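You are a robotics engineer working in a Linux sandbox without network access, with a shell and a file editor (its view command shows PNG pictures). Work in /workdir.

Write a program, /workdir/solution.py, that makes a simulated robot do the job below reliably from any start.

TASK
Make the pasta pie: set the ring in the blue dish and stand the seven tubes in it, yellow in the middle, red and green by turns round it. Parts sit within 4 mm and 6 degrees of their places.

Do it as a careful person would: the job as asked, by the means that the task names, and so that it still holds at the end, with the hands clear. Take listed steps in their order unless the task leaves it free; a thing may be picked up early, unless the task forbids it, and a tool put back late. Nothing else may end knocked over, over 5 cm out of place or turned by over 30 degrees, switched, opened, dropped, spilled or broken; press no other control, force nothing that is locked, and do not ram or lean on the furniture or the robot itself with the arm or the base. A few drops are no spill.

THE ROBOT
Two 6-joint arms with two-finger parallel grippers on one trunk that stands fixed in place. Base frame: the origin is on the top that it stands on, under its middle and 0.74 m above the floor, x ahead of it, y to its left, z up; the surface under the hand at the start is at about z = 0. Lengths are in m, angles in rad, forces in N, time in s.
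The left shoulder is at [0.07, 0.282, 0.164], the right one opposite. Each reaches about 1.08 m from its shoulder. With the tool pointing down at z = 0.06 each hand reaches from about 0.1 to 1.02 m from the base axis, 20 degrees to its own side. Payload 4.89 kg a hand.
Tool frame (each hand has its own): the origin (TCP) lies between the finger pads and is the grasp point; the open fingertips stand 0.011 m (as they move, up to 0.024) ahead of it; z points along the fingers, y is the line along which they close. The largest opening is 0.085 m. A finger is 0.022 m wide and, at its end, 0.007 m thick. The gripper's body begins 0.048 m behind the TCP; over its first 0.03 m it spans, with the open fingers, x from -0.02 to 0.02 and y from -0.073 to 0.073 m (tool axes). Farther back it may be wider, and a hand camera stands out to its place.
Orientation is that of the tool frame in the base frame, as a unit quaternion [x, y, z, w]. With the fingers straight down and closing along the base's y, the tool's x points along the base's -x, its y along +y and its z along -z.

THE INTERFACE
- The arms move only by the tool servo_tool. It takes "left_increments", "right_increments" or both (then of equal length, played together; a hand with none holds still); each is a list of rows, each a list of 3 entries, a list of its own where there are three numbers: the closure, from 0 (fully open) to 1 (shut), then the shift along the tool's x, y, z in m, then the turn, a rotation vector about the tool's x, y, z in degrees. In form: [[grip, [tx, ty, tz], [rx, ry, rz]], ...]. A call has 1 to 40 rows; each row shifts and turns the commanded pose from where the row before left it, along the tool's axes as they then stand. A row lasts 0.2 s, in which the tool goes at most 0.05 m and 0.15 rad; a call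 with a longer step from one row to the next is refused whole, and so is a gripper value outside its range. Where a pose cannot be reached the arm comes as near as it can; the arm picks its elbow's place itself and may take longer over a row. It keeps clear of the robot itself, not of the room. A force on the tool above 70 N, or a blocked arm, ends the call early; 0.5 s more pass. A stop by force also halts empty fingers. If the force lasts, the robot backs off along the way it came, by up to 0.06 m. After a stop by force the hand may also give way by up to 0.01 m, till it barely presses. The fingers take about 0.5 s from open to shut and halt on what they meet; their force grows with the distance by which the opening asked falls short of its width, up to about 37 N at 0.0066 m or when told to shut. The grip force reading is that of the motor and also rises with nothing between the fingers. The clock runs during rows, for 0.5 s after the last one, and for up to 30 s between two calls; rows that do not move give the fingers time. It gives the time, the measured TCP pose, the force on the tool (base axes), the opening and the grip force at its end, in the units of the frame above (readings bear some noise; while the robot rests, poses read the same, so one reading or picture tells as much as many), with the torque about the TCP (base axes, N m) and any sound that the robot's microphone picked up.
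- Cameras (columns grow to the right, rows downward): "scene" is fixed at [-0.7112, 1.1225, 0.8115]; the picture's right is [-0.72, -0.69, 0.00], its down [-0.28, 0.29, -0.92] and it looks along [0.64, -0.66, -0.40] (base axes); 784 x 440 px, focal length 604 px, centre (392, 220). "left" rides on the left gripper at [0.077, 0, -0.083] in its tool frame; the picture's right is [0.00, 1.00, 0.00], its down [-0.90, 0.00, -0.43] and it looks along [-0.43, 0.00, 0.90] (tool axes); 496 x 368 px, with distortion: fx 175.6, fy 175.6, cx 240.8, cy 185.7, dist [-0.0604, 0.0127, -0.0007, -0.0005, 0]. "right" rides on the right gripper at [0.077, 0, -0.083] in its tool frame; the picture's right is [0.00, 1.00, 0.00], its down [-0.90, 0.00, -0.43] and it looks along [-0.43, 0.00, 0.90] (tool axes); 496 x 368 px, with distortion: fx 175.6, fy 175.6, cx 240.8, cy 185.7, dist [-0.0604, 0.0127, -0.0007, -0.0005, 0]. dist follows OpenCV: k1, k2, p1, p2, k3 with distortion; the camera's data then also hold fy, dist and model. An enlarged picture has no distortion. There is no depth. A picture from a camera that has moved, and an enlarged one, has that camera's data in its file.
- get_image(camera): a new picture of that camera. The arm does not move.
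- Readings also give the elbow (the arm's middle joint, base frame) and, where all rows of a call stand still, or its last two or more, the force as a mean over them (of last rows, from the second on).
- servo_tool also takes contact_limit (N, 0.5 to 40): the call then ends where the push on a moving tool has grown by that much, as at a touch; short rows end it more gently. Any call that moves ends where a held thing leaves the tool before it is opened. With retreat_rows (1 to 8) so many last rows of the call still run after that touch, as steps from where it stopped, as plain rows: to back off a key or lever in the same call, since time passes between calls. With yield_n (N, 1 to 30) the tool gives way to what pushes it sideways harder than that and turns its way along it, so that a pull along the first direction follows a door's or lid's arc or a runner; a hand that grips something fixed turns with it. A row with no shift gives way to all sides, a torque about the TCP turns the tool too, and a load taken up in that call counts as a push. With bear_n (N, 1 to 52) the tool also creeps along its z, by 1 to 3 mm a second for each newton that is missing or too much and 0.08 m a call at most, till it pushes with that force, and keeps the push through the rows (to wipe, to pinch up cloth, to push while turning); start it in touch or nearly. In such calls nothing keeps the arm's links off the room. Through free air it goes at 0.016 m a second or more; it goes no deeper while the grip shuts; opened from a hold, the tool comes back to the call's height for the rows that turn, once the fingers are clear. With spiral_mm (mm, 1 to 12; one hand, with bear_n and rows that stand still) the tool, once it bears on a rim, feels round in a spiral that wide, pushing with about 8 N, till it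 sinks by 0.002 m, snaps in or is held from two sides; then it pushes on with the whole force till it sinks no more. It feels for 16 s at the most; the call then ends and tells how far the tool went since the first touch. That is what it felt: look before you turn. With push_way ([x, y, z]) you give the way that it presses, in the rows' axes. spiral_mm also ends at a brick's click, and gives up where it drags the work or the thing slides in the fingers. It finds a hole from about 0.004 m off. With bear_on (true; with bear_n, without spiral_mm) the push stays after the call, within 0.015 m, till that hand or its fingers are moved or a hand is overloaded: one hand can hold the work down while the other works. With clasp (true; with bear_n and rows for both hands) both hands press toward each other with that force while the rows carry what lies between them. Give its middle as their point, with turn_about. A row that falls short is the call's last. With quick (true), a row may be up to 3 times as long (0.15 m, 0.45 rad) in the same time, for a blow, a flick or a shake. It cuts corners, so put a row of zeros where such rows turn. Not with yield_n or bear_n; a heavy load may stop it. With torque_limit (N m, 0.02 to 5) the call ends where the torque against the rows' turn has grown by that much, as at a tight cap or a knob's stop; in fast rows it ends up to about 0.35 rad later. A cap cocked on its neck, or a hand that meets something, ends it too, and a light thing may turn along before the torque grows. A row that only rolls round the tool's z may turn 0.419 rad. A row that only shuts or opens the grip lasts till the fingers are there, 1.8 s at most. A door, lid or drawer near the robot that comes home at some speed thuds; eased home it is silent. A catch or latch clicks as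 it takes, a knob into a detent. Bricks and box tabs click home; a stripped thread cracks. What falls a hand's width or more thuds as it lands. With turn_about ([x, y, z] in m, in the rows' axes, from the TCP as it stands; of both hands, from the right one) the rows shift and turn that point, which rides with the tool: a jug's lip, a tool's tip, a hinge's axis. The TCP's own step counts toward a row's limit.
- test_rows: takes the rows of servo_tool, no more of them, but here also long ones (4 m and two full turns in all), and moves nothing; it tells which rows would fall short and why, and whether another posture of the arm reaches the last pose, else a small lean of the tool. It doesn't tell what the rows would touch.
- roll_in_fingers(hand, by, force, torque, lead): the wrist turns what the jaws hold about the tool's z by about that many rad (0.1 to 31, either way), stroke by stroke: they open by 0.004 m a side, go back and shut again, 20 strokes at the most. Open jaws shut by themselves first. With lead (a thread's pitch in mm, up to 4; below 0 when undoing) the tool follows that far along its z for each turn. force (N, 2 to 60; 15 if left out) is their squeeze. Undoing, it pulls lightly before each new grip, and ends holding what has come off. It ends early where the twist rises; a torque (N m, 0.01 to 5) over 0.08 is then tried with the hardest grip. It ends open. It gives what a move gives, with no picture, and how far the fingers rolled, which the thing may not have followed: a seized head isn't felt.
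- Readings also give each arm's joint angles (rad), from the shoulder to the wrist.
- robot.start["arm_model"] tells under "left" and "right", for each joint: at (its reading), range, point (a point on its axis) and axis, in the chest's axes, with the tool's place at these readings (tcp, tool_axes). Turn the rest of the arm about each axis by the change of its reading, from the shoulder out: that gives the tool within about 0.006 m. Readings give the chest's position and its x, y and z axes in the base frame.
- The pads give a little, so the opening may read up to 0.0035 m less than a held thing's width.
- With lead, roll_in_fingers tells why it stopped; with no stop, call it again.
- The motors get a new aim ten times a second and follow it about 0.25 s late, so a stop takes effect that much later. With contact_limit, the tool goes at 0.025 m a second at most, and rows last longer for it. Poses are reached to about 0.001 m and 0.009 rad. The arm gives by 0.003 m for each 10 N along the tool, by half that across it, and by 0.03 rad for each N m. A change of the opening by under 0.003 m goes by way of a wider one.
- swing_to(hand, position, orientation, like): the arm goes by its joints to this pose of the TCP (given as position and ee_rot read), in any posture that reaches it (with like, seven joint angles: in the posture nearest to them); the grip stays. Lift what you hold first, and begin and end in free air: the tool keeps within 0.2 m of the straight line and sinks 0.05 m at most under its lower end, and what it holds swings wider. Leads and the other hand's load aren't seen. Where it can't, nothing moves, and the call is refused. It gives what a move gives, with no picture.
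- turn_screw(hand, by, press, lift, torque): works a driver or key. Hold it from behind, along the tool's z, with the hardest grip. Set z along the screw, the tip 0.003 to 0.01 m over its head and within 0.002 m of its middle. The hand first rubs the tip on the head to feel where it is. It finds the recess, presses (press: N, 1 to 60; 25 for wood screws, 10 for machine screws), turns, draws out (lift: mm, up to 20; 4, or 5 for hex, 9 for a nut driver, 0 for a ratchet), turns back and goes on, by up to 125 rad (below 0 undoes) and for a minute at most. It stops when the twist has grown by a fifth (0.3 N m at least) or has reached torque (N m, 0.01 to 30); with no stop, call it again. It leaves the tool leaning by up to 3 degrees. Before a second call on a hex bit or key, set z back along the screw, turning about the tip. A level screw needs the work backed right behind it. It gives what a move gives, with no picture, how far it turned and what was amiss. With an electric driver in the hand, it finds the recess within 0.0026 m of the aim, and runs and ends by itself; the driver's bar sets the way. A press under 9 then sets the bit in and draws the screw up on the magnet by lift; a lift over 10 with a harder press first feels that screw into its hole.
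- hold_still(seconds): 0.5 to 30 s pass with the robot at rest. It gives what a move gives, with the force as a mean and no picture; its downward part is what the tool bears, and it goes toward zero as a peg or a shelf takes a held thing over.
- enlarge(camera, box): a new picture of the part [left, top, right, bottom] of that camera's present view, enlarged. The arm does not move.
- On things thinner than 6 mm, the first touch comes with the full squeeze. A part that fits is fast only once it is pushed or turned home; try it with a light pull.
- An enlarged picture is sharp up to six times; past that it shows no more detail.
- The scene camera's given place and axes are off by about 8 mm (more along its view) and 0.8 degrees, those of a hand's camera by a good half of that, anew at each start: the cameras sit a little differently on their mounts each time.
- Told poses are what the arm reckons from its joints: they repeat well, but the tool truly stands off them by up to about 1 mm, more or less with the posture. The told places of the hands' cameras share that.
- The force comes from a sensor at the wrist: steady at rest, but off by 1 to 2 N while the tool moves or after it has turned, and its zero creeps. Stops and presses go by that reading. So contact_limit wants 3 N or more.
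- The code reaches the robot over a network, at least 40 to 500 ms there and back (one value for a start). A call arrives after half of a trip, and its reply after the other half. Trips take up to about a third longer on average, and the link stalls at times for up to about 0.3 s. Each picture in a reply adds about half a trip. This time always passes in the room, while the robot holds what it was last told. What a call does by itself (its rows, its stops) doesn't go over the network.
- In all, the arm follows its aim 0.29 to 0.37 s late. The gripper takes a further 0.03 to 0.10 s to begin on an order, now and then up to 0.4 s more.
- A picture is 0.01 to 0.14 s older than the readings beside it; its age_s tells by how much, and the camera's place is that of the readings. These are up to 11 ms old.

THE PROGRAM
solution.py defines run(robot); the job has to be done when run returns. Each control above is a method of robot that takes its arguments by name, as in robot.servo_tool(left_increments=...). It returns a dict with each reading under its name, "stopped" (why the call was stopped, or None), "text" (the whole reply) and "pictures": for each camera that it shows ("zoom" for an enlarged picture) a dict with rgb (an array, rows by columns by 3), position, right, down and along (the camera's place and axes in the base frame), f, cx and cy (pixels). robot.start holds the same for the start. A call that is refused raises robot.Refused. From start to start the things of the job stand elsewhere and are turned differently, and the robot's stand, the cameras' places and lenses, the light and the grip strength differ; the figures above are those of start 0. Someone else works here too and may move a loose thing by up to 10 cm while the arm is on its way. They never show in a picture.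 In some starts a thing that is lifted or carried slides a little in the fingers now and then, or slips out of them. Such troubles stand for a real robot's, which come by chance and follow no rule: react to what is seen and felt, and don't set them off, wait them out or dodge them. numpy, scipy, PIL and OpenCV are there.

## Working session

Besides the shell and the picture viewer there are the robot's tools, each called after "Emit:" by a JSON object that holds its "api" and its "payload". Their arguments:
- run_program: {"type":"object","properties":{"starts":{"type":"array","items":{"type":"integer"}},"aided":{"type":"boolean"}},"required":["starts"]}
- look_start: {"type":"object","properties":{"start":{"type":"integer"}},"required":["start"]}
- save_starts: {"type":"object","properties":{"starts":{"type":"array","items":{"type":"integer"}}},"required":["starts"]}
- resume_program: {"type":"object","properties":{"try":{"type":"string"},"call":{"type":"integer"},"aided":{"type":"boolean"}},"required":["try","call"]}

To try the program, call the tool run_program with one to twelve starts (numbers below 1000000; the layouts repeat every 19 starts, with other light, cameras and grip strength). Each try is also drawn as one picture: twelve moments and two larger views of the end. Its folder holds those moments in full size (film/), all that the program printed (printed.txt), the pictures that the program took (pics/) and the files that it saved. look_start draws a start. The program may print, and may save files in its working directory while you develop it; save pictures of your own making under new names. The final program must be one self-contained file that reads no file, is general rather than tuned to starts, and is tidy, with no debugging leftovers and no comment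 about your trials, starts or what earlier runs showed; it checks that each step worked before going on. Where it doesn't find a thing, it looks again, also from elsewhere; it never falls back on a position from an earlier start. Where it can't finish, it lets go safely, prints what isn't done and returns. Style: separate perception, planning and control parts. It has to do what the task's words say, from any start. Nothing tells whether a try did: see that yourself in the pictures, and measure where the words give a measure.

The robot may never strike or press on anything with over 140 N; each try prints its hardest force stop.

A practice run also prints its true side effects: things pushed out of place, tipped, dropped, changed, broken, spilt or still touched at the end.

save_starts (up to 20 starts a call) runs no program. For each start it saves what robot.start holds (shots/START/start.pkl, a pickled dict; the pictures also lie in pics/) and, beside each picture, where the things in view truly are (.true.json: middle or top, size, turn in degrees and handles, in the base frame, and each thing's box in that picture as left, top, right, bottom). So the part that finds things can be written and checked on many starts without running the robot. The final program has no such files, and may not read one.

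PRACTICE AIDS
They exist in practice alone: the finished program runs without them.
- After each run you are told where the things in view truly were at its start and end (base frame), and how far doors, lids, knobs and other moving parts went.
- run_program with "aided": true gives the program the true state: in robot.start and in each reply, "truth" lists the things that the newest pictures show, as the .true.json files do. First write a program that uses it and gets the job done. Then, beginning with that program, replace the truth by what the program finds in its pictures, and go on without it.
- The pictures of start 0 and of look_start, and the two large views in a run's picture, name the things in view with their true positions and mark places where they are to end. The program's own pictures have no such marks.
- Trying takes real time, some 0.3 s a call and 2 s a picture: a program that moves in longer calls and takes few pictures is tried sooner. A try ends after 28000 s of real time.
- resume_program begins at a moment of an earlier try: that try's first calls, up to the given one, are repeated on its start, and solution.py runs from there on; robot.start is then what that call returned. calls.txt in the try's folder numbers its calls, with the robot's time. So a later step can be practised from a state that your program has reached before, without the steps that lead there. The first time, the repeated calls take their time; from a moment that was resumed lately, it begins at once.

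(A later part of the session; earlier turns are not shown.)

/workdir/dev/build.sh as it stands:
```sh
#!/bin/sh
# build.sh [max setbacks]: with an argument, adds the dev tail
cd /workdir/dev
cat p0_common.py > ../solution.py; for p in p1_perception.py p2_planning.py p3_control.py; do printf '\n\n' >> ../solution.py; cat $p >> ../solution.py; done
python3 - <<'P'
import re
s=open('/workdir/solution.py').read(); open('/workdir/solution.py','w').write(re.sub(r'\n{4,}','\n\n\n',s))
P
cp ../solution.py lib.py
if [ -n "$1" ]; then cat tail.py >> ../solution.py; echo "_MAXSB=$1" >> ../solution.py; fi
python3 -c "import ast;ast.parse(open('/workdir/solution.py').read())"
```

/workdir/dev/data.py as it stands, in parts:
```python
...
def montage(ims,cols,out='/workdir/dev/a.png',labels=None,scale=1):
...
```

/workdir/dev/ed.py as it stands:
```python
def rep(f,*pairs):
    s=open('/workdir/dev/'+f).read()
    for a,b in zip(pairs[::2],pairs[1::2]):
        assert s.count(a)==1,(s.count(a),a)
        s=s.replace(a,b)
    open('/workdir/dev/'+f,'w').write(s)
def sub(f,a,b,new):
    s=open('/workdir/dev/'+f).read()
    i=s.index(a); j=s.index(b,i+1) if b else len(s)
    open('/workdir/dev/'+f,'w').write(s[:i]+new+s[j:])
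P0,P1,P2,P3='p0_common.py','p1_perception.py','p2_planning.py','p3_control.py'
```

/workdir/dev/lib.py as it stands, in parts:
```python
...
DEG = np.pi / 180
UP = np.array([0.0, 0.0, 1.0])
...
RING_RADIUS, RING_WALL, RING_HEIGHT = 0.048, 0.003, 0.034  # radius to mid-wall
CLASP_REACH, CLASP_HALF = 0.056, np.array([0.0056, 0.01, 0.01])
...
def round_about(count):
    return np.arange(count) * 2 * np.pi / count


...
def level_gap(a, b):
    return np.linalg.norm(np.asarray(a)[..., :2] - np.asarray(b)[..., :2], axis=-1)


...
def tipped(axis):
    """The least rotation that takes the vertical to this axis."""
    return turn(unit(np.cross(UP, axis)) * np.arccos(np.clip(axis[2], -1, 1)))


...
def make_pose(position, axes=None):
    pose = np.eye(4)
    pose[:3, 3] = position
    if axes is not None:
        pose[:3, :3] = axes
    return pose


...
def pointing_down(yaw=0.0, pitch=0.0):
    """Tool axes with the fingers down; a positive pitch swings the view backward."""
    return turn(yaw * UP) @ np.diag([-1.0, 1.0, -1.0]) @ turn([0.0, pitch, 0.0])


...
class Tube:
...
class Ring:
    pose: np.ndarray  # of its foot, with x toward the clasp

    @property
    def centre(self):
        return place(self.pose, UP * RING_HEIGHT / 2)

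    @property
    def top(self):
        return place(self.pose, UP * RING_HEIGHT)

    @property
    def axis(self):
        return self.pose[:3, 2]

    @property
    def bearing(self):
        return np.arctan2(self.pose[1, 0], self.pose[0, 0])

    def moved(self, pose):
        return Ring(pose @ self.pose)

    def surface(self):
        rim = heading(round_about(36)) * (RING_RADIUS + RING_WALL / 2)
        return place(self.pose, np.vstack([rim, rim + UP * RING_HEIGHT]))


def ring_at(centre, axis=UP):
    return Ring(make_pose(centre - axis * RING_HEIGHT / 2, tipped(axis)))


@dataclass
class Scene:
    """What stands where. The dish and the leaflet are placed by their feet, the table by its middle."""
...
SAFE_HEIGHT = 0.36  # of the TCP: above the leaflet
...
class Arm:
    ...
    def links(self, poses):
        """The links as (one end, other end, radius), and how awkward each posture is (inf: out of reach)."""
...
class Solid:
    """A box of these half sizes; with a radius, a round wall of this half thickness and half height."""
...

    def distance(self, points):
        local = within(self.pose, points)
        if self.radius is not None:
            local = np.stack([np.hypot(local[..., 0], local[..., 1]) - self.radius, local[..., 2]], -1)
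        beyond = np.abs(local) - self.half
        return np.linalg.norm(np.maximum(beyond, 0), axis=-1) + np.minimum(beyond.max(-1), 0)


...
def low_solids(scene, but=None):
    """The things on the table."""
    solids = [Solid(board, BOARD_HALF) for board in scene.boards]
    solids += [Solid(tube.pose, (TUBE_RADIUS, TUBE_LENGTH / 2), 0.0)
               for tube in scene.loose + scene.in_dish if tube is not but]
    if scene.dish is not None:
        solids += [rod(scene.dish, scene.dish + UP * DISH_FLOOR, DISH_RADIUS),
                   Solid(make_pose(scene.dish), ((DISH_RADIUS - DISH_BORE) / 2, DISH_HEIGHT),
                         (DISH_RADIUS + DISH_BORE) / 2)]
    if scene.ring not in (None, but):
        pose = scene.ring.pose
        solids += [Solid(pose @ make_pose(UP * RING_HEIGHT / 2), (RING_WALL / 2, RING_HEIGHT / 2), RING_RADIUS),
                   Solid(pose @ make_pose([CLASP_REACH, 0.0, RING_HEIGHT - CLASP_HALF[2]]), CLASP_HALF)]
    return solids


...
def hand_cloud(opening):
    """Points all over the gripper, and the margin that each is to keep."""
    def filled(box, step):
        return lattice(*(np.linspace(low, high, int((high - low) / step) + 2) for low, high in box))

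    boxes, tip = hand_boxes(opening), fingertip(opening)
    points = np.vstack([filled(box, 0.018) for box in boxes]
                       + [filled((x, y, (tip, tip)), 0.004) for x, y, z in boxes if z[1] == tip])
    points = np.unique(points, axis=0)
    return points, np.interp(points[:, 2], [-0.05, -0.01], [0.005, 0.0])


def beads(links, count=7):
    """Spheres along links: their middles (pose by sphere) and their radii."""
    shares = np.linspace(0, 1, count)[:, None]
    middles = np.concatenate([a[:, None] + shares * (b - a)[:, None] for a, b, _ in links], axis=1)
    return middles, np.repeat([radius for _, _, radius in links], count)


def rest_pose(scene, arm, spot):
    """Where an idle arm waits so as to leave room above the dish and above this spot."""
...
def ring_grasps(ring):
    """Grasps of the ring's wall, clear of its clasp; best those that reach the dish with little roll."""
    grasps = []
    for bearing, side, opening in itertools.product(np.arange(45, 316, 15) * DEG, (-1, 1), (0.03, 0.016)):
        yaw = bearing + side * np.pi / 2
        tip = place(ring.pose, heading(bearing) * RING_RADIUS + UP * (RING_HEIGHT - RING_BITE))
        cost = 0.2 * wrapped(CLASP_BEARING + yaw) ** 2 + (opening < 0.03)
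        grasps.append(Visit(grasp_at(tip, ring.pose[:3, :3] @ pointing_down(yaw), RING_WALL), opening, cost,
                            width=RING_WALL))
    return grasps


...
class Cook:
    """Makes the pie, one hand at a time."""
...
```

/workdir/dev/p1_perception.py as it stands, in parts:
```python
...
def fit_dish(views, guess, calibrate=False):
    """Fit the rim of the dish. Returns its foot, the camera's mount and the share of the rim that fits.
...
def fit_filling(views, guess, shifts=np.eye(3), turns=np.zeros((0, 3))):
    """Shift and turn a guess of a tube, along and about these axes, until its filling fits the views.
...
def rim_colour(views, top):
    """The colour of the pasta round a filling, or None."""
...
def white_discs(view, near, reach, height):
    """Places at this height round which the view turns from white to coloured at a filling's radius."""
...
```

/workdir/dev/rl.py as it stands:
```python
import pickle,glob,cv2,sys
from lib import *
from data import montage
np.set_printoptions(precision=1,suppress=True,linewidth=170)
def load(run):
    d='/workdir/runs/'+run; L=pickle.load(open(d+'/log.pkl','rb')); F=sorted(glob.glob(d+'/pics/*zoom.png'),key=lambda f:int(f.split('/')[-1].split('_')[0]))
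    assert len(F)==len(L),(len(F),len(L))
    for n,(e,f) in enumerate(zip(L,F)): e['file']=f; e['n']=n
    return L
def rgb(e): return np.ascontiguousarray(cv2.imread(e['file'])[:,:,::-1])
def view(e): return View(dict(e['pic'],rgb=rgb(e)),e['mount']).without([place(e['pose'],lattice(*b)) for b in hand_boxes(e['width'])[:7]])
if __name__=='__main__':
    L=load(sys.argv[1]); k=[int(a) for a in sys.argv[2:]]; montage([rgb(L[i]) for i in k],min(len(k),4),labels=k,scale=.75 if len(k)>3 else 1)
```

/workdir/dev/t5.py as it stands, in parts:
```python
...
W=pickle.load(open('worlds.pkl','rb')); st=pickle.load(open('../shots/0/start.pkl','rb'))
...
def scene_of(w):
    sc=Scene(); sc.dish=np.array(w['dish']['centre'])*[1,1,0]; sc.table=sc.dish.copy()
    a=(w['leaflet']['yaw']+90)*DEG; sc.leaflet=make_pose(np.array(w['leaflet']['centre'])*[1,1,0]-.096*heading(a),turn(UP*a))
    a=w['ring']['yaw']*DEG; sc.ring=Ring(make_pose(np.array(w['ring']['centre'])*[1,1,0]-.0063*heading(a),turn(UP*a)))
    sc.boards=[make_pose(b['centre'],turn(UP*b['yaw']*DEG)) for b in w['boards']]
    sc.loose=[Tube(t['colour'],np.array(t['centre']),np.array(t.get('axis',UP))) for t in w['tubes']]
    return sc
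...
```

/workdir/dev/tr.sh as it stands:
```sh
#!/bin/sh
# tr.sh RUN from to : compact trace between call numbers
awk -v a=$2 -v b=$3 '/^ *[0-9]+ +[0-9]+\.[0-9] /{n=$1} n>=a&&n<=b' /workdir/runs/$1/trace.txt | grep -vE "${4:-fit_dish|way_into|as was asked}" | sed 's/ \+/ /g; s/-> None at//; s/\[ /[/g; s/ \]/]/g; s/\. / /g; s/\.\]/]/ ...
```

View /workdir/dev/a.png

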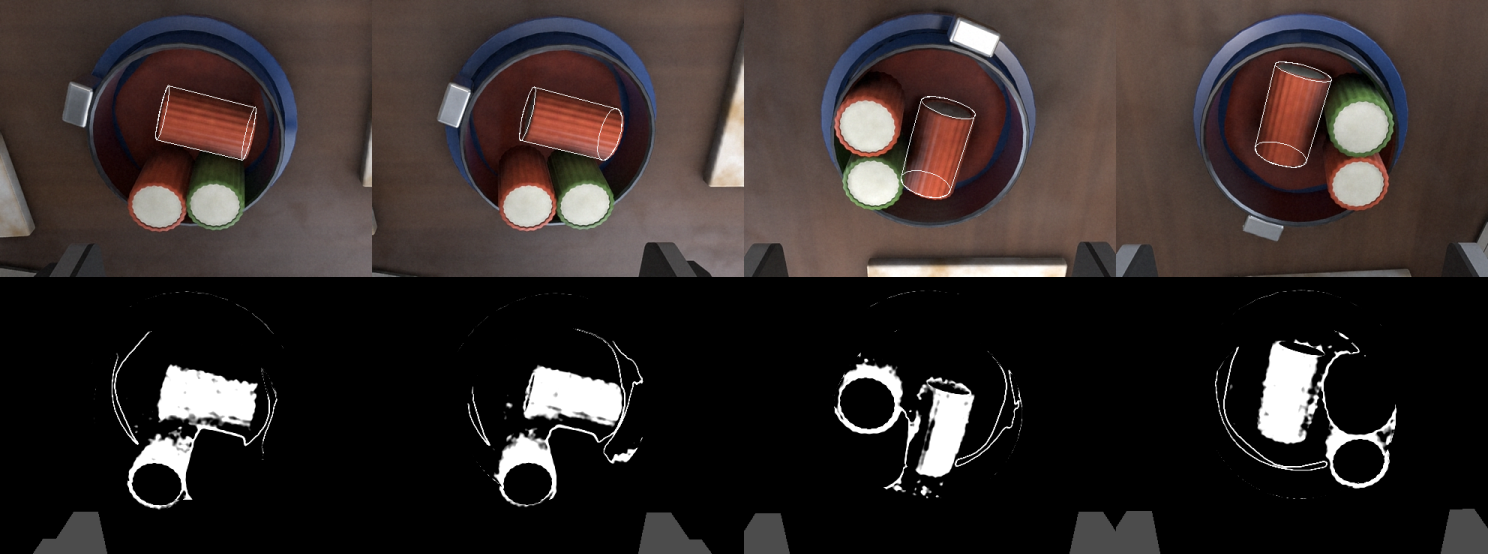

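```bash
cd /workdir/dev; python3 - <<'E'
from ed import *
rep(P2,'''    def distance(self, points):
''','''    def distance(self, points):
        """Negative inside; in a thin wall the depth counts for more, lest going through it seem slight."""
''','''        return np.linalg.norm(np.maximum(beyond, 0), axis=-1) + np.minimum(beyond.max(-1), 0)
''','''        depth = np.maximum(-beyond.max(-1), 0) * max(0.005 / min(self.half), 1)
        return np.linalg.norm(np.maximum(beyond, 0), axis=-1) - depth
''','[filled((x, y, (tip, tip)), 0.004) for x, y, z in boxes if z[1] == tip]','[filled((x, y, (end, end)), 0.003) for x, y, (_, end) in boxes if end > tip - 0.01]',
'''    for bearing, side, opening in itertools.product(np.arange(45, 316, 15) * DEG, (-1, 1), (0.03, 0.016)):
''','''    bearings = round_about(24)[3:-2] if ring.clasp_seen else round_about(24)
    for bearing, side, opening in itertools.product(bearings, (-1, 1), (0.03, 0.016)):
''','''        solids += [Solid(pose @ make_pose(UP * RING_HEIGHT / 2), (RING_WALL / 2, RING_HEIGHT / 2), RING_RADIUS),
                   Solid(pose @ make_pose([CLASP_REACH, 0.0, RING_HEIGHT - CLASP_HALF[2]]), CLASP_HALF)]
''','''        solids.append(Solid(pose @ make_pose(UP * RING_HEIGHT / 2), (RING_WALL / 2, RING_HEIGHT / 2), RING_RADIUS))
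        if scene.ring.clasp_seen:
            solids.append(Solid(pose @ make_pose([CLASP_REACH, 0.0, RING_HEIGHT - CLASP_HALF[2]]), CLASP_HALF))
''')
rep(P0,'''    pose: np.ndarray  # of its foot, with x toward the clasp
''','''    pose: np.ndarray  # of its foot, with x toward the clasp
    clasp_seen: bool = True
''','tipped(axis)))\n\n\n@dataclass','tipped(axis)), clasp_seen=False)\n\n\n@dataclass','return Ring(pose @ self.pose)','return replace(self, pose=pose @ self.pose)')
E
./build.sh;  W=240 ./tr.sh 017_start62 680 720 'fit_dish|as was asked|loose|read_table|set_op|look_closely|read_pie' | awk '/^ in /{if($0==l)next; l=$0} {print}'; W=400 ./tr.sh 017_start52 144 166 'fit_dish|as was asked|loose|read_table|set_op|^ *in';  W=300 ./tr.sh 017_start52 380 437 'fit_dish|as was asked|loose|read_|set_op|^ *in' | awk '/test_rows/{c++; if(c%12!=1) next} {print}'; cat t5.py
```

```text
 680 1213.7 feel_to left [610.8 204.6 85.6] 0.0050 6 -> 0.0001 at[611 205.2 85.7] w50.4 F[0.3, -0.1, 0.1] 
 681 1216.7 feel_to left [610.8 204.6 60.6] 0.0030 5 -> 0.0000 at[610.5 204.6 60.6] w50.4 F[-0.1, 0.0, 0.1] 
 683 1220.9 way_into dish[355.3 -89 0] ring[354.1 -87.7 8] b-109.5 t[0 0] boards2
 in [g[327.8 -72.5 32], r[354.7 -56.4 32], g[381.2 -73.4 32], y[352.5 -89.4 32], r[380.4 -104.3 32]] [327.9 -104 32] -> [[324.5 -105.8 32], [327.1 -104.2 32], [327.1 -104.6 32]] 
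 685 1225.3 approach  -> V([327.1 -104.6 80.7] z[0 0 -1] x[-0.6 0.8 0] o34 c3.2 rp0) 
 687 1225.3 look_at_held -> None r[-0.2 -0.3 37.2] 
 689 1229.9 feel_to left [324.6 -105.4 110.2] 0.0015 -> 0.0067 at[325.1 -105.9 116.9] w29.0 F[-0.1, -0.4, 0.8] 
 692 1231.9 look_at_held -> None r[0.2 -0.3 36.7] 
 694 1236.4 feel_to left [324.9 -105.8 109.7] 0.0015 -> 0.0073 at[325.3 -106.1 117] w29.0 F[0.1, 0.0, 0.7] 
 697 1238.2 look_at_held -> None r[0.2 -0.2 36.9] 
 699 1243.0 feel_to left [324.8 -105.8 109.9] 0.0015 -> 0.0070 at[324.9 -106 116.9] w29.0 F[-0.4, 0.0, 0.9] 
 700 1244.9 SETBACK the tube caught on its way in ['next_step', 'add_tube', 'stand_in_pie']
 702 1247.5 approach  -> V([226.9 -110 60.9] z[0 0 -1] x[-0.5 0.9 0] o64 c0.3 rp0) 
 703 1251.0 feel_to left [226.9 -110 75.9] 0.0050 6 -> 0.0007 at[226.7 -110.4 76.6] w29.0 F[0.0, 0.1, 0.0] 
 704 1254.6 feel_to left [226.9 -110 54.9] 0.0015 -> 0.0061 at[226.4 -110.3 61] w29.0 F[0.2, -0.2, 0.8] 
 706 1258.1 set_down -> None 
 in [g[355.6 -121 32], y[355.6 -90.7 32], r[382.4 -108.1 32], g[326.8 -79.8 32], g[380.7 -75 32]]  -> None (1.5s)
 in [y[355.6 -90.7 32], g[355.5 -121.1 32], r[382.3 -108.2 32], g[380.7 -75.1 32], g[326.8 -79.9 32], r[354.4 -60.7 32]]  -> None (3.0s)
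 144 237.9 approach  -> V([297 466.2 42.1] z[0 0 -1] x[0.7 -0.7 0] o30 c3.1 rp0) 
 146 237.9 ! test_rows {'left hand would fall short': "row 2 (row 2: the arm would meet the robot's body; short by 0.011 m and 0.0 rad; no clear posture reaches the last pose from here; it does with the tool turned by [-0.192, 0.192, 0.0] rad about the base axes)"}
 147 237.9 ! test_rows {'left hand would fall short': "row 2 (row 2: the arm would meet the robot's body; short by 0.011 m and 0.0 rad; no clear posture reaches the last pose from here; it does with the tool turned by [-0.192, 0.192, 0.0] rad about the base axes)"}
 148 237.9 ! test_rows {'left hand would fall short': "row 13, 14 (row 13: the arm would meet the robot's body; short by 0.037 m and 0.209 rad; no clear posture reaches the last pose from here; it does with the tool turned by [-0.192, 0.192, 0.0] rad about the base axes)"}
 149 237.9 ! test_rows {'left hand would fall short': "row 13, 14, 15 (row 13: the arm would meet the robot's body; short by 0.005 m and 0.035 rad; no clear posture reaches the last pose from here; it does with the tool turned by [-0.192, 0.192, 0.0] rad about the base axes)"}
 150 237.9 ! test_rows {'left hand would fall short': "row 15 (row 15: the arm would meet the robot's body; short by 0.029 m and 0.0 rad; no clear posture reaches the last pose from here; it does with the tool turned by [-0.192, 0.192, 0.0] rad about the base axes)"}
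 151 237.9 ! test_rows {'left hand would fall short': "row 13, 14, 15 (row 13: the arm would meet the robot's body; short by 0.005 m and 0.035 rad; no clear posture reaches the last pose from here; it does with the tool turned by [-0.192, 0.192, 0.0] rad about the base axes)"}
 151 237.9 fit_ring [v58] dish[255.2 11.6 0] ring[263.1 432.2 1] b0.0 t[0 0] boards2
 151 237.9 look_closely ring[263.1 432.2 1] b0.0 t[0 0] -> ring[261.5 433.3 0] b-147.0 t[0 0] 
 153 250.9 approach  -> V([307.1 448.1 41] z[0 0 -1] x[-0.3 1 0] o30 c1.8 rp0) 
 155 256.7 feel_to left [307.1 448.1 66] 0.0050 6 -> 0.0014 at[307.1 448.5 67.4] w30.4 F[-0.2, -0.3, 0.5] 
 156 259.7 feel_to left [307.1 448.1 41] 0.0030 5 -> 0.0006 at[307.7 448.8 41.6] w30.4 F[-0.3, -0.1, -0.2] 
 162 269.9 look_at_held -> None ring[-0.5 -48 42.7] b-105.0 t[1 0] 
 165 278.6 ! SLIP ring at [282.3 50.7 49.4]
 165 278.6 feel_to left [282.9 50.7 47.7] 0.0015 -> 0.0017 at[282.3 50.7 49.4] w3.6 F[-0.7, 0.3, 0.1] 
 384 695.5 choose [r[547.4 432.3 15] t90.0, r[14.4 236.6 24]] -> [r[14.4 236.6 24], right] (2.9s)
 392 713.1 choose [r[547.4 432.3 15] t90.0, r[14.4 236.6 24]] -> [r[14.4 236.6 24], right] (3.3s)
 393 713.1 ! test_rows {'right hand would fall short': 'row 10, 11, 12, 13, 14 (row 10: the arm would meet the other arm; short by 0.035 m and 0.122 rad; another posture of the arm reaches the last pose)'}
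 395 713.1 SETBACK the hand has no room there ['next_step', 'add_tube', 'stand_in_pie', 'take', 'approach']
 411 741.9 choose [r[547.7 431.7 15] t90.0, r[13.6 235.8 24]] -> [r[13.6 235.8 24], right] (3.0s)
 415 760.1 approach  -> V([13.6 235.8 60.6] z[0 0 -1] x[-0.5 -0.9 0] o50 c1.1 rp0) 
 416 760.1 look_closely r[13.6 235.8 24] -> r[14.3 235.9 24] 
 420 764.2 approach  -> V([14.3 235.9 60.6] z[0 0 -1] x[-0.5 -0.9 0] o50 c1.1 rp0) 
 422 769.1 feel_to right [14.3 235.9 85.6] 0.0050 6 -> -0.0002 at[15.3 236.7 85.4] w50.3 F[0.0, -0.4, 0.1] 
 423 772.1 feel_to right [14.3 235.9 60.6] 0.0030 5 -> -0.0004 at[15.4 236.2 60.2] w50.3 F[-0.9, -0.3, -0.6] 
 425 777.1 way_into dish[254.8 11.2 0] ring[253.5 10.3 8] b-111.0 t[0 0] boards2
 433 786.3 approach  -> V([254.4 41.3 68.6] z[0 0 -1] x[-0.9 0.5 0] o34 c0.7 rp0) 
 435 786.3 look_at_held -> None r[0.5 -0.2 39.8] 
 437 791.5 ! servo_tool {'stopped': 'stopped in row 6 (right hand): the held thing left the tool; the commanded pose is now the measured one'}
 437 791.5 feel_to right [254.3 42.3 112.8] 0.0015 -> 0.0064 at[254.8 42.4 119.2] w22.4 F[-0.6, 0.4, 0.0] 
import sys,pickle,time
from lib import *
np.set_printoptions(precision=2,suppress=True,linewidth=170)
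W=pickle.load(open('worlds.pkl','rb')); st=pickle.load(open('../shots/0/start.pkl','rb'))
class R: start=st
def scene_of(w):
    sc=Scene(); sc.dish=np.array(w['dish']['centre'])*[1,1,0]; sc.table=sc.dish.copy()
    a=(w['leaflet']['yaw']+90)*DEG; sc.leaflet=make_pose(np.array(w['leaflet']['centre'])*[1,1,0]-.096*heading(a),turn(UP*a))
    a=w['ring']['yaw']*DEG; sc.ring=Ring(make_pose(np.array(w['ring']['centre'])*[1,1,0]-.0063*heading(a),turn(UP*a)))
    sc.boards=[make_pose(b['centre'],turn(UP*b['yaw']*DEG)) for b in w['boards']]
    sc.loose=[Tube(t['colour'],np.array(t['centre']),np.array(t.get('axis',UP))) for t in w['tubes']]
    return sc
if __name__=='__main__':
  for s in map(int,sys.argv[1:]):
    c=Cook(R); c.scene=sc=scene_of(W[s]); o=[]
    for th in [sc.ring]+sc.loose:
        t=time.time(); r=[]
        for h in c.hands:
            g=next(c.planner(h,th,th.centre).pick_ups(rest_pose(sc,h.arm,sc.dish),th),None)
            r.append((g.cost,h.side[0],g.rest_pitch/DEG,g.opening*1000) if g else (99,'-',0,0))
        if min(r)[0]>(1.8 if getattr(th,'upright',1) else 5): o.append((th.colour[0]+('' if th.upright else '_') if isinstance(th,Tube) else 'ring')+' %.1f %s p%.0f o%.0f'%min(r)+' (%.1f) %.0fs'%(max(r)[0],time.time()-t))
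        sc.ring=Ring(make_pose(sc.dish+UP*.008,turn(UP*CLASP_BEARING)))
    print(s,' | '.join(o))
```

```bash
cd /workdir/dev; cat > t11.py <<'E'
from t5 import *
c=Cook(R); c.scene=sc=scene_of(W[14]); arm=c.hands[0].arm; spot=np.array([.014,.236,.024])
places=[[.555,.58],[.5,.3],[.5,.2],[.27,.58],[.2,.6]]
poses = np.array([make_pose([*xy, SAFE_HEIGHT], pointing_down()) for xy in places])
L,awk=arm.links(poses); middles, radii = beads(L)
room = np.array([np.hypot(level_gap(middles, point), np.maximum(middles[..., 2] - 0.42, 0)) - radii for point in (spot, sc.dish)])
print(room.min(2)*1000,room.argmin(2)//7,awk,arm.foot,arm.offset,rest_pose(sc,arm,spot)[:3,3])
E
python3 t11.py; cat > f7.py <<'E'
from f1 import draw
from rl import *
run,call=sys.argv[1],int(sys.argv[2]); ims=[]
L=load(run); E=[e for e in L if e['call']<=call and e['tag']=='inspect_pie'][-2:]+[e for e in L if e['call']>call and e['tag']=='inspect_pie'][:2]
dish=fit_dish([view(e) for e in E],(E[2]['pose'][:3,3]+E[3]['pose'][:3,3])/2)[0]; sc=Scene(dish=dish)
for e in E:
    v=view(e); print(e['call'],[np.array(t['centre'])*1000 for t in e['truth'] if level_gap(t['centre'],dish)<.06 and 'tube' in t['name']]); ims.append(rgb(e))
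    for spot in white_discs(v,dish,.065,.054):
        t,sh=fit_filling([v],Tube('',spot-UP*.024)); print('   ',t.centre*1000,'%.2f'%sh,rim_colour([v],t.top),end='')
    print()
montage(ims,4,scale=.8)
E
python3 f7.py 017_start62 680
```

```text
632 [array([352., -89.,  32.]), array([ 380., -104.,   32.]), array([328., -72.,  32.]), array([355., -56.,  32.]), array([381., -73.,  32.]), array([ 355., -118.,   60.])]
    [327.9 -72.3  31.8] 1.00 green    [354.8 -56.1  31.8] 1.00 red    [381.3 -73.   31.7] 1.00 green    [ 380.7 -103.6   30.6] 0.79 red    [352.7 -88.3  30.2] 0.81 yellow
635 [array([352., -89.,  32.]), array([ 380., -104.,   32.]), array([328., -72.,  32.]), array([355., -56.,  32.]), array([381., -73.,  32.]), array([ 355., -118.,   60.])]
    [327.7 -72.6  31.9] 1.00 green    [352.3 -90.3  30.2] 0.94 yellow    [354.6 -56.5  31.9] 1.00 red    [381.  -73.4  32.4] 1.00 green    [ 380.3 -104.6   31.8] 0.97 red
710 [array([355., -91.,  32.]), array([ 382., -108.,   32.]), array([327., -80.,  32.]), array([354., -61.,  32.]), array([380., -75.,  32.]), array([ 355., -121.,   32.])]
    [ 355.7 -121.1   32.2] 1.00 green    [356.  -90.9  31.6] 1.00 yellow    [ 382.3 -108.1   32.5] 1.00 red    [340.1 -87.4  -6.3] 0.57 green
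713 [array([355., -91.,  32.]), array([ 382., -108.,   32.]), array([327., -80.,  32.]), array([354., -61.,  32.]), array([380., -75.,  32.]), array([ 355., -121.,   32.])]
    [ 355.3 -120.8   32.1] 1.00 green    [355.6 -90.5  31.5] 1.00 yellow    [ 382.1 -108.    32.1] 1.00 red    [381.1 -74.8  31.1] 0.91 green    [326.9 -79.6  31.3] 0.82 green    [354.1 -60.6  32.2] 0.76 redTraceback (most recent call last):
  File "/workdir/dev/t11.py", line 2, in <module>
    c=Cook(R); c.scene=sc=scene_of(W[14]); arm=c.hands[0].arm; spot=np.array([.014,.236,.024])
  File "/workdir/dev/lib.py", line 1432, in __init__
    self.setbacks = (Setback, robot.Refused)
                              ^^^^^^^^^^^^^
AttributeError: type object 'R' has no attribute 'Refused'
```

View /workdir/dev/a.png

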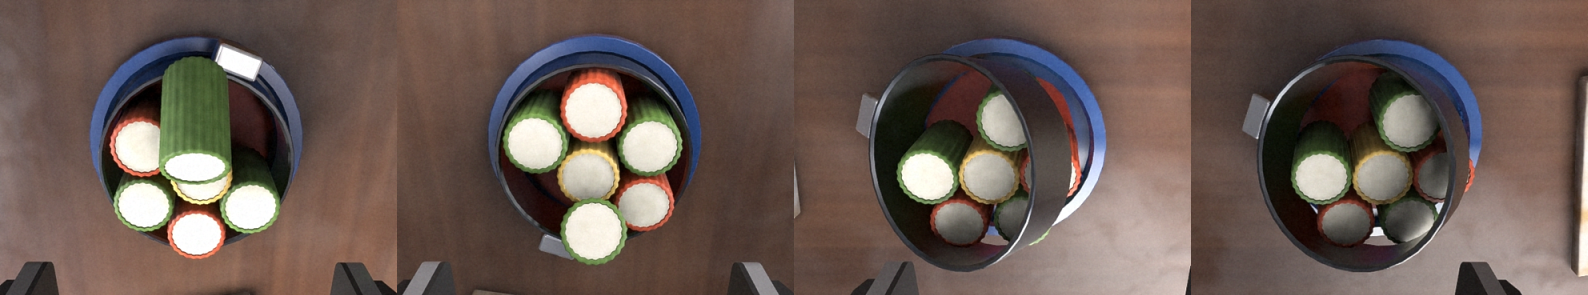

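```bash
cd /workdir/dev; sed -i 's/class R: start=st/class R: start=st; Refused=KeyError/; s/sc.dish),th),None/sc.dish),th,[]),None/' t5.py; python3 t11.py; python3 - <<'E'
from rl import *
L=load('017_start62'); last=None
for e in L:
    if e['call']>360 and e['truth']:
        s=[(t['name'][0],[int(x*1000) for x in t['centre']],int(t['tilt'])) for t in e['truth'] if level_gap(t['centre'],[.355,-.089])<.06 and (t['centre'][2]>.033 or 'ring' in t['name'])]
        if s!=last and s: print(e['call'],e['tag'],s); last=s
E
W=200 ./tr.sh 017_start62 372 402 'fit_dish|as was asked|loose|read_table|set_op|look_closely|read_pie|feel|appro' | awk '/^ in /{if($0==l)next; l=$0} {print}';  W=200 ./tr.sh 017_start62 622 680 'fit_dish|as was asked|loose|read_table|set_op|look_closely|read_pie' | awk '/^ in /{if($0==l)next; l=$0} {print}'; W=200 ./tr.sh 017_start62 710 870 'fit_dish|as was asked|loose|read_table|set_op|look_closely|feel|appro|way_into|look_at' | awk '/^ in /{if($0==l)next; l=$0} {print}'
```

```text
[[ 76.54   0.65 -18.66  45.56  51.44]
 [245.43 261.45 263.01 150.67  80.26]] [[0 0 0 2 3]
 [0 0 5 2 2]] [0.16 0.01 0.09 0.41 0.65] [0.06 0.42 0.16] -0.13403208 [0.55 0.58 0.36]
367 look_at_held [('b', [353, -93, 25], 0), ('f', [354, -120, 98], 1)]
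378 inspect_pie [('b', [353, -93, 25], 0), ('f', [355, -118, 60], 37)]
686 look_at_held [('b', [351, -106, 44], 29), ('f', [354, -64, 34], 7), ('f', [379, -79, 34], 9), ('f', [327, -104, 97], 0), ('f', [347, -131, 59], 42)]
687 look_at_held [('b', [351, -106, 44], 29), ('f', [354, -64, 34], 7), ('f', [379, -79, 34], 9), ('f', [327, -104, 97], 0), ('f', [348, -131, 59], 42)]
691 look_at_held [('b', [348, -107, 47], 32), ('f', [325, -105, 130], 0)]
696 look_at_held [('b', [348, -107, 47], 32), ('f', [325, -105, 130], 1)]
710 inspect_pie [('b', [348, -107, 47], 32)]
755 inspect_pie [('b', [354, -92, 30], 6)]
782 inspect_pie [('b', [354, -94, 29], 5)]
798 look_at_held [('b', [354, -94, 29], 5), ('f', [327, -75, 98], 0)]
809 inspect_pie [('b', [354, -94, 25], 0)]
825 look_at_held [('b', [354, -94, 25], 0), ('f', [355, -121, 98], 0)]
836 inspect_pie [('b', [353, -96, 25], 0)]
852 look_at_held [('b', [353, -96, 25], 0), ('f', [328, -105, 98], 0)]
863 inspect_pie [('b', [353, -96, 25], 0)]
 372 637.1 SETBACK the fingers do not hold what they should ['next_step', 'add_tube', 'stand_in_pie', 'look_at_held', 'check_hold']
 in [g[327.9 -72.5 32], r[355 -56.4 32], g[381.5 -73.4 32], y[352.8 -89.4 32], g[357.5 -118.7 57.3] t36.7]  -> None 
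 in [g[327.8 -72.5 32], r[354.7 -56.4 32], g[381.2 -73.3 32], y[352.6 -89.3 32], r[380.4 -104.3 32]]  -> None (1.6s)
 622 1115.4 SETBACK the fingers do not hold what they should ['next_step', 'add_tube', 'stand_in_pie', 'take', 'check_hold']
 in [g[327.8 -72.5 32], r[354.8 -56.4 32], g[381.3 -73.4 32], y[352.6 -89.4 32], g[355.6 -118.2 60.1] t36.3]  -> None 
 in [g[327.8 -72.5 32], r[354.7 -56.4 32], g[381.2 -73.4 32], y[352.5 -89.4 32], r[380.4 -104.3 32]]  -> None (1.7s)
 in [g[327.8 -72.5 32], r[354.7 -56.4 32], g[381.2 -73.4 32], y[352.5 -89.4 32], r[380.4 -104.3 32]] -> False (1.6s)
 in [g[327.8 -72.5 32], r[354.7 -56.4 32], g[381.2 -73.4 32], y[352.5 -89.4 32], r[380.4 -104.3 32]] -> False (2.1s)
 in [g[327.8 -72.5 32], r[354.7 -56.4 32], g[381.2 -73.4 32], y[352.5 -89.4 32], r[380.4 -104.3 32]] -> False (2.8s)
 673 1197.0 choose [r[608.9 206 24]] -> [r[608.9 206 24], left] (1.1s)
 675 1206.1 approach  -> V([608.9 206 60.6] z[0 0 -1] x[-1 0.3 0] o50 c0.5 rp0) 
 678 1209.0 approach  -> V([610.8 204.6 60.6] z[0 0 -1] x[-1 0.3 0] o50 c0.5 rp0) 
 680 1213.7 feel_to left [610.8 204.6 85.6] 0.0050 6 -> 0.0001 at[611 205.2 85.7] w50.4 F[0.3, -0.1, 0.1] 
 713 1265.5 read_pie [v201, v202] dish[355.1 -89 0] ring[354 -87.8 8] b175.0 t[0 0] boards2
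 in [g[355.6 -121 32], y[355.6 -90.7 32], r[382.4 -108.1 32], g[326.8 -79.8 32], g[380.7 -75 32]]  -> None (1.5s)
 719 1281.3 read_pie [v201, v202, v203, v204] dish[355.3 -89.1 0] ring[354.2 -87.8 8] b-143.0 t[0 0] boards2
 in [y[355.6 -90.7 32], g[355.5 -121.1 32], r[382.3 -108.2 32], g[380.7 -75.1 32], g[326.8 -79.9 32], r[354.4 -60.7 32]]  -> None (3.0s)
 in [y[355.6 -90.7 32], g[355.5 -121.1 32], r[382.3 -108.2 32], g[380.7 -75.1 32], g[326.8 -79.9 32], r[354.4 -60.7 32]] -> True (1.7s)
 735 1304.6 choose [y[355.6 -90.7 32]] -> None (1.2s)
 735 1304.6 choose [g[355.5 -121.1 32]] -> [g[355.5 -121.1 32], left] (1.2s)
 752 1348.9 set_down -> None 
 758 1354.5 read_pie [v213, v214] dish[355.2 -89.1 0] ring[355.4 -88.8 8] b-108.0 t[0 0] boards2
 in [g[327.9 -80.1 32], r[354.7 -60.7 32], y[355.9 -90.6 32], r[382.3 -105.8 32], g[381.1 -74.8 32]]  -> None 
 764 1369.0 read_pie [v213, v214, v215, v216] dish[355.2 -89.1 0] ring[355.5 -88.9 8] b-108.0 t[0 0] boards2
 in [g[327.8 -80.1 32], r[354.5 -60.7 32], y[355.8 -90.7 32], r[382.1 -105.9 32], g[380.9 -74.9 32]]  -> None (1.6s)
 764 1369.0 choose [g[327.8 -80.1 32]] -> [g[327.8 -80.1 32], left] (1.3s)
 779 1406.4 set_down -> None 
 785 1412.4 read_pie [v217, v218] dish[355.2 -89.2 0] ring[354.2 -90 8] b-106.5 t[0 0] boards2
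 in [r[354.6 -60.8 32], r[382.3 -105.9 32], g[381.1 -75 32], y[356.1 -91.1 32]]  -> None 
 785 1412.4 choose [g[436.5 -4.9 23.6] t0.3, g[226.2 -40.3 25.1] t0.1] -> [g[436.5 -4.9 23.6] t0.3, left] (2.7s)
 in [r[354.6 -60.8 32], r[382.3 -105.9 32], g[381.1 -75 32], y[356.1 -91.1 32]] [327.4 -74.9 32] -> [[325.8 -75.8 32], [328.4 -75.7 32], [327.4 -74.9 32]] 
 812 1459.1 read_pie [v222, v223] dish[355.3 -89.2 0] ring[354.3 -89.9 8] b-106.5 t[0 0] boards2
 in [g[327.3 -73.7 32], r[354.7 -60.8 32], y[356.2 -91.1 32], r[382.3 -105.9 32], g[381.1 -74.9 32]]  -> None 
 812 1459.1 choose [g[226.2 -40.3 25.1] t0.1] -> [g[226.2 -40.3 25.1] t0.1, left] (1.3s)
 in [g[327.3 -73.7 32], r[354.7 -60.8 32], y[356.2 -91.1 32], r[382.3 -105.9 32], g[381.1 -74.9 32]] [355.7 -120.5 32] -> [[354.7 -123.5 32], [354.2 -120.7 32], [355.6 -121.2 32]] 
 839 1509.8 read_pie [v227, v228] dish[355.1 -89.1 0] ring[354.1 -89.8 8] b-106.0 t[0 0] boards2
 in [g[327.5 -74.4 32], r[354.6 -60.7 32], g[356.5 -121.2 32], y[355.9 -90.7 32], r[382.4 -105.7 32], g[381 -74.8 32]]  -> None 
 839 1509.8 choose [r[226.3 -110.5 24]] -> [r[226.3 -110.5 24], left] (1.2s)
 in [g[327.5 -74.4 32], r[354.6 -60.7 32], g[356.5 -121.2 32], y[355.9 -90.7 32], r[382.4 -105.7 32], g[381 -74.8 32]] [328.3 -105.9 32] -> [[327.2 -107 32], [329.1 -105.5 32], [328.3 -105.9 32]] 
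 866 1554.5 read_pie [v232, v233] dish[355.1 -89.2 0] ring[354 -91 8] b-106.5 t[0 0] boards2
 in [r[328.3 -105.2 32], g[327.5 -74.5 32], r[354.5 -60.8 32], g[356.5 -121.3 32], y[355.9 -90.8 32], r[382.3 -105.8 32], g[381 -74.9 32]]  -> None 
```

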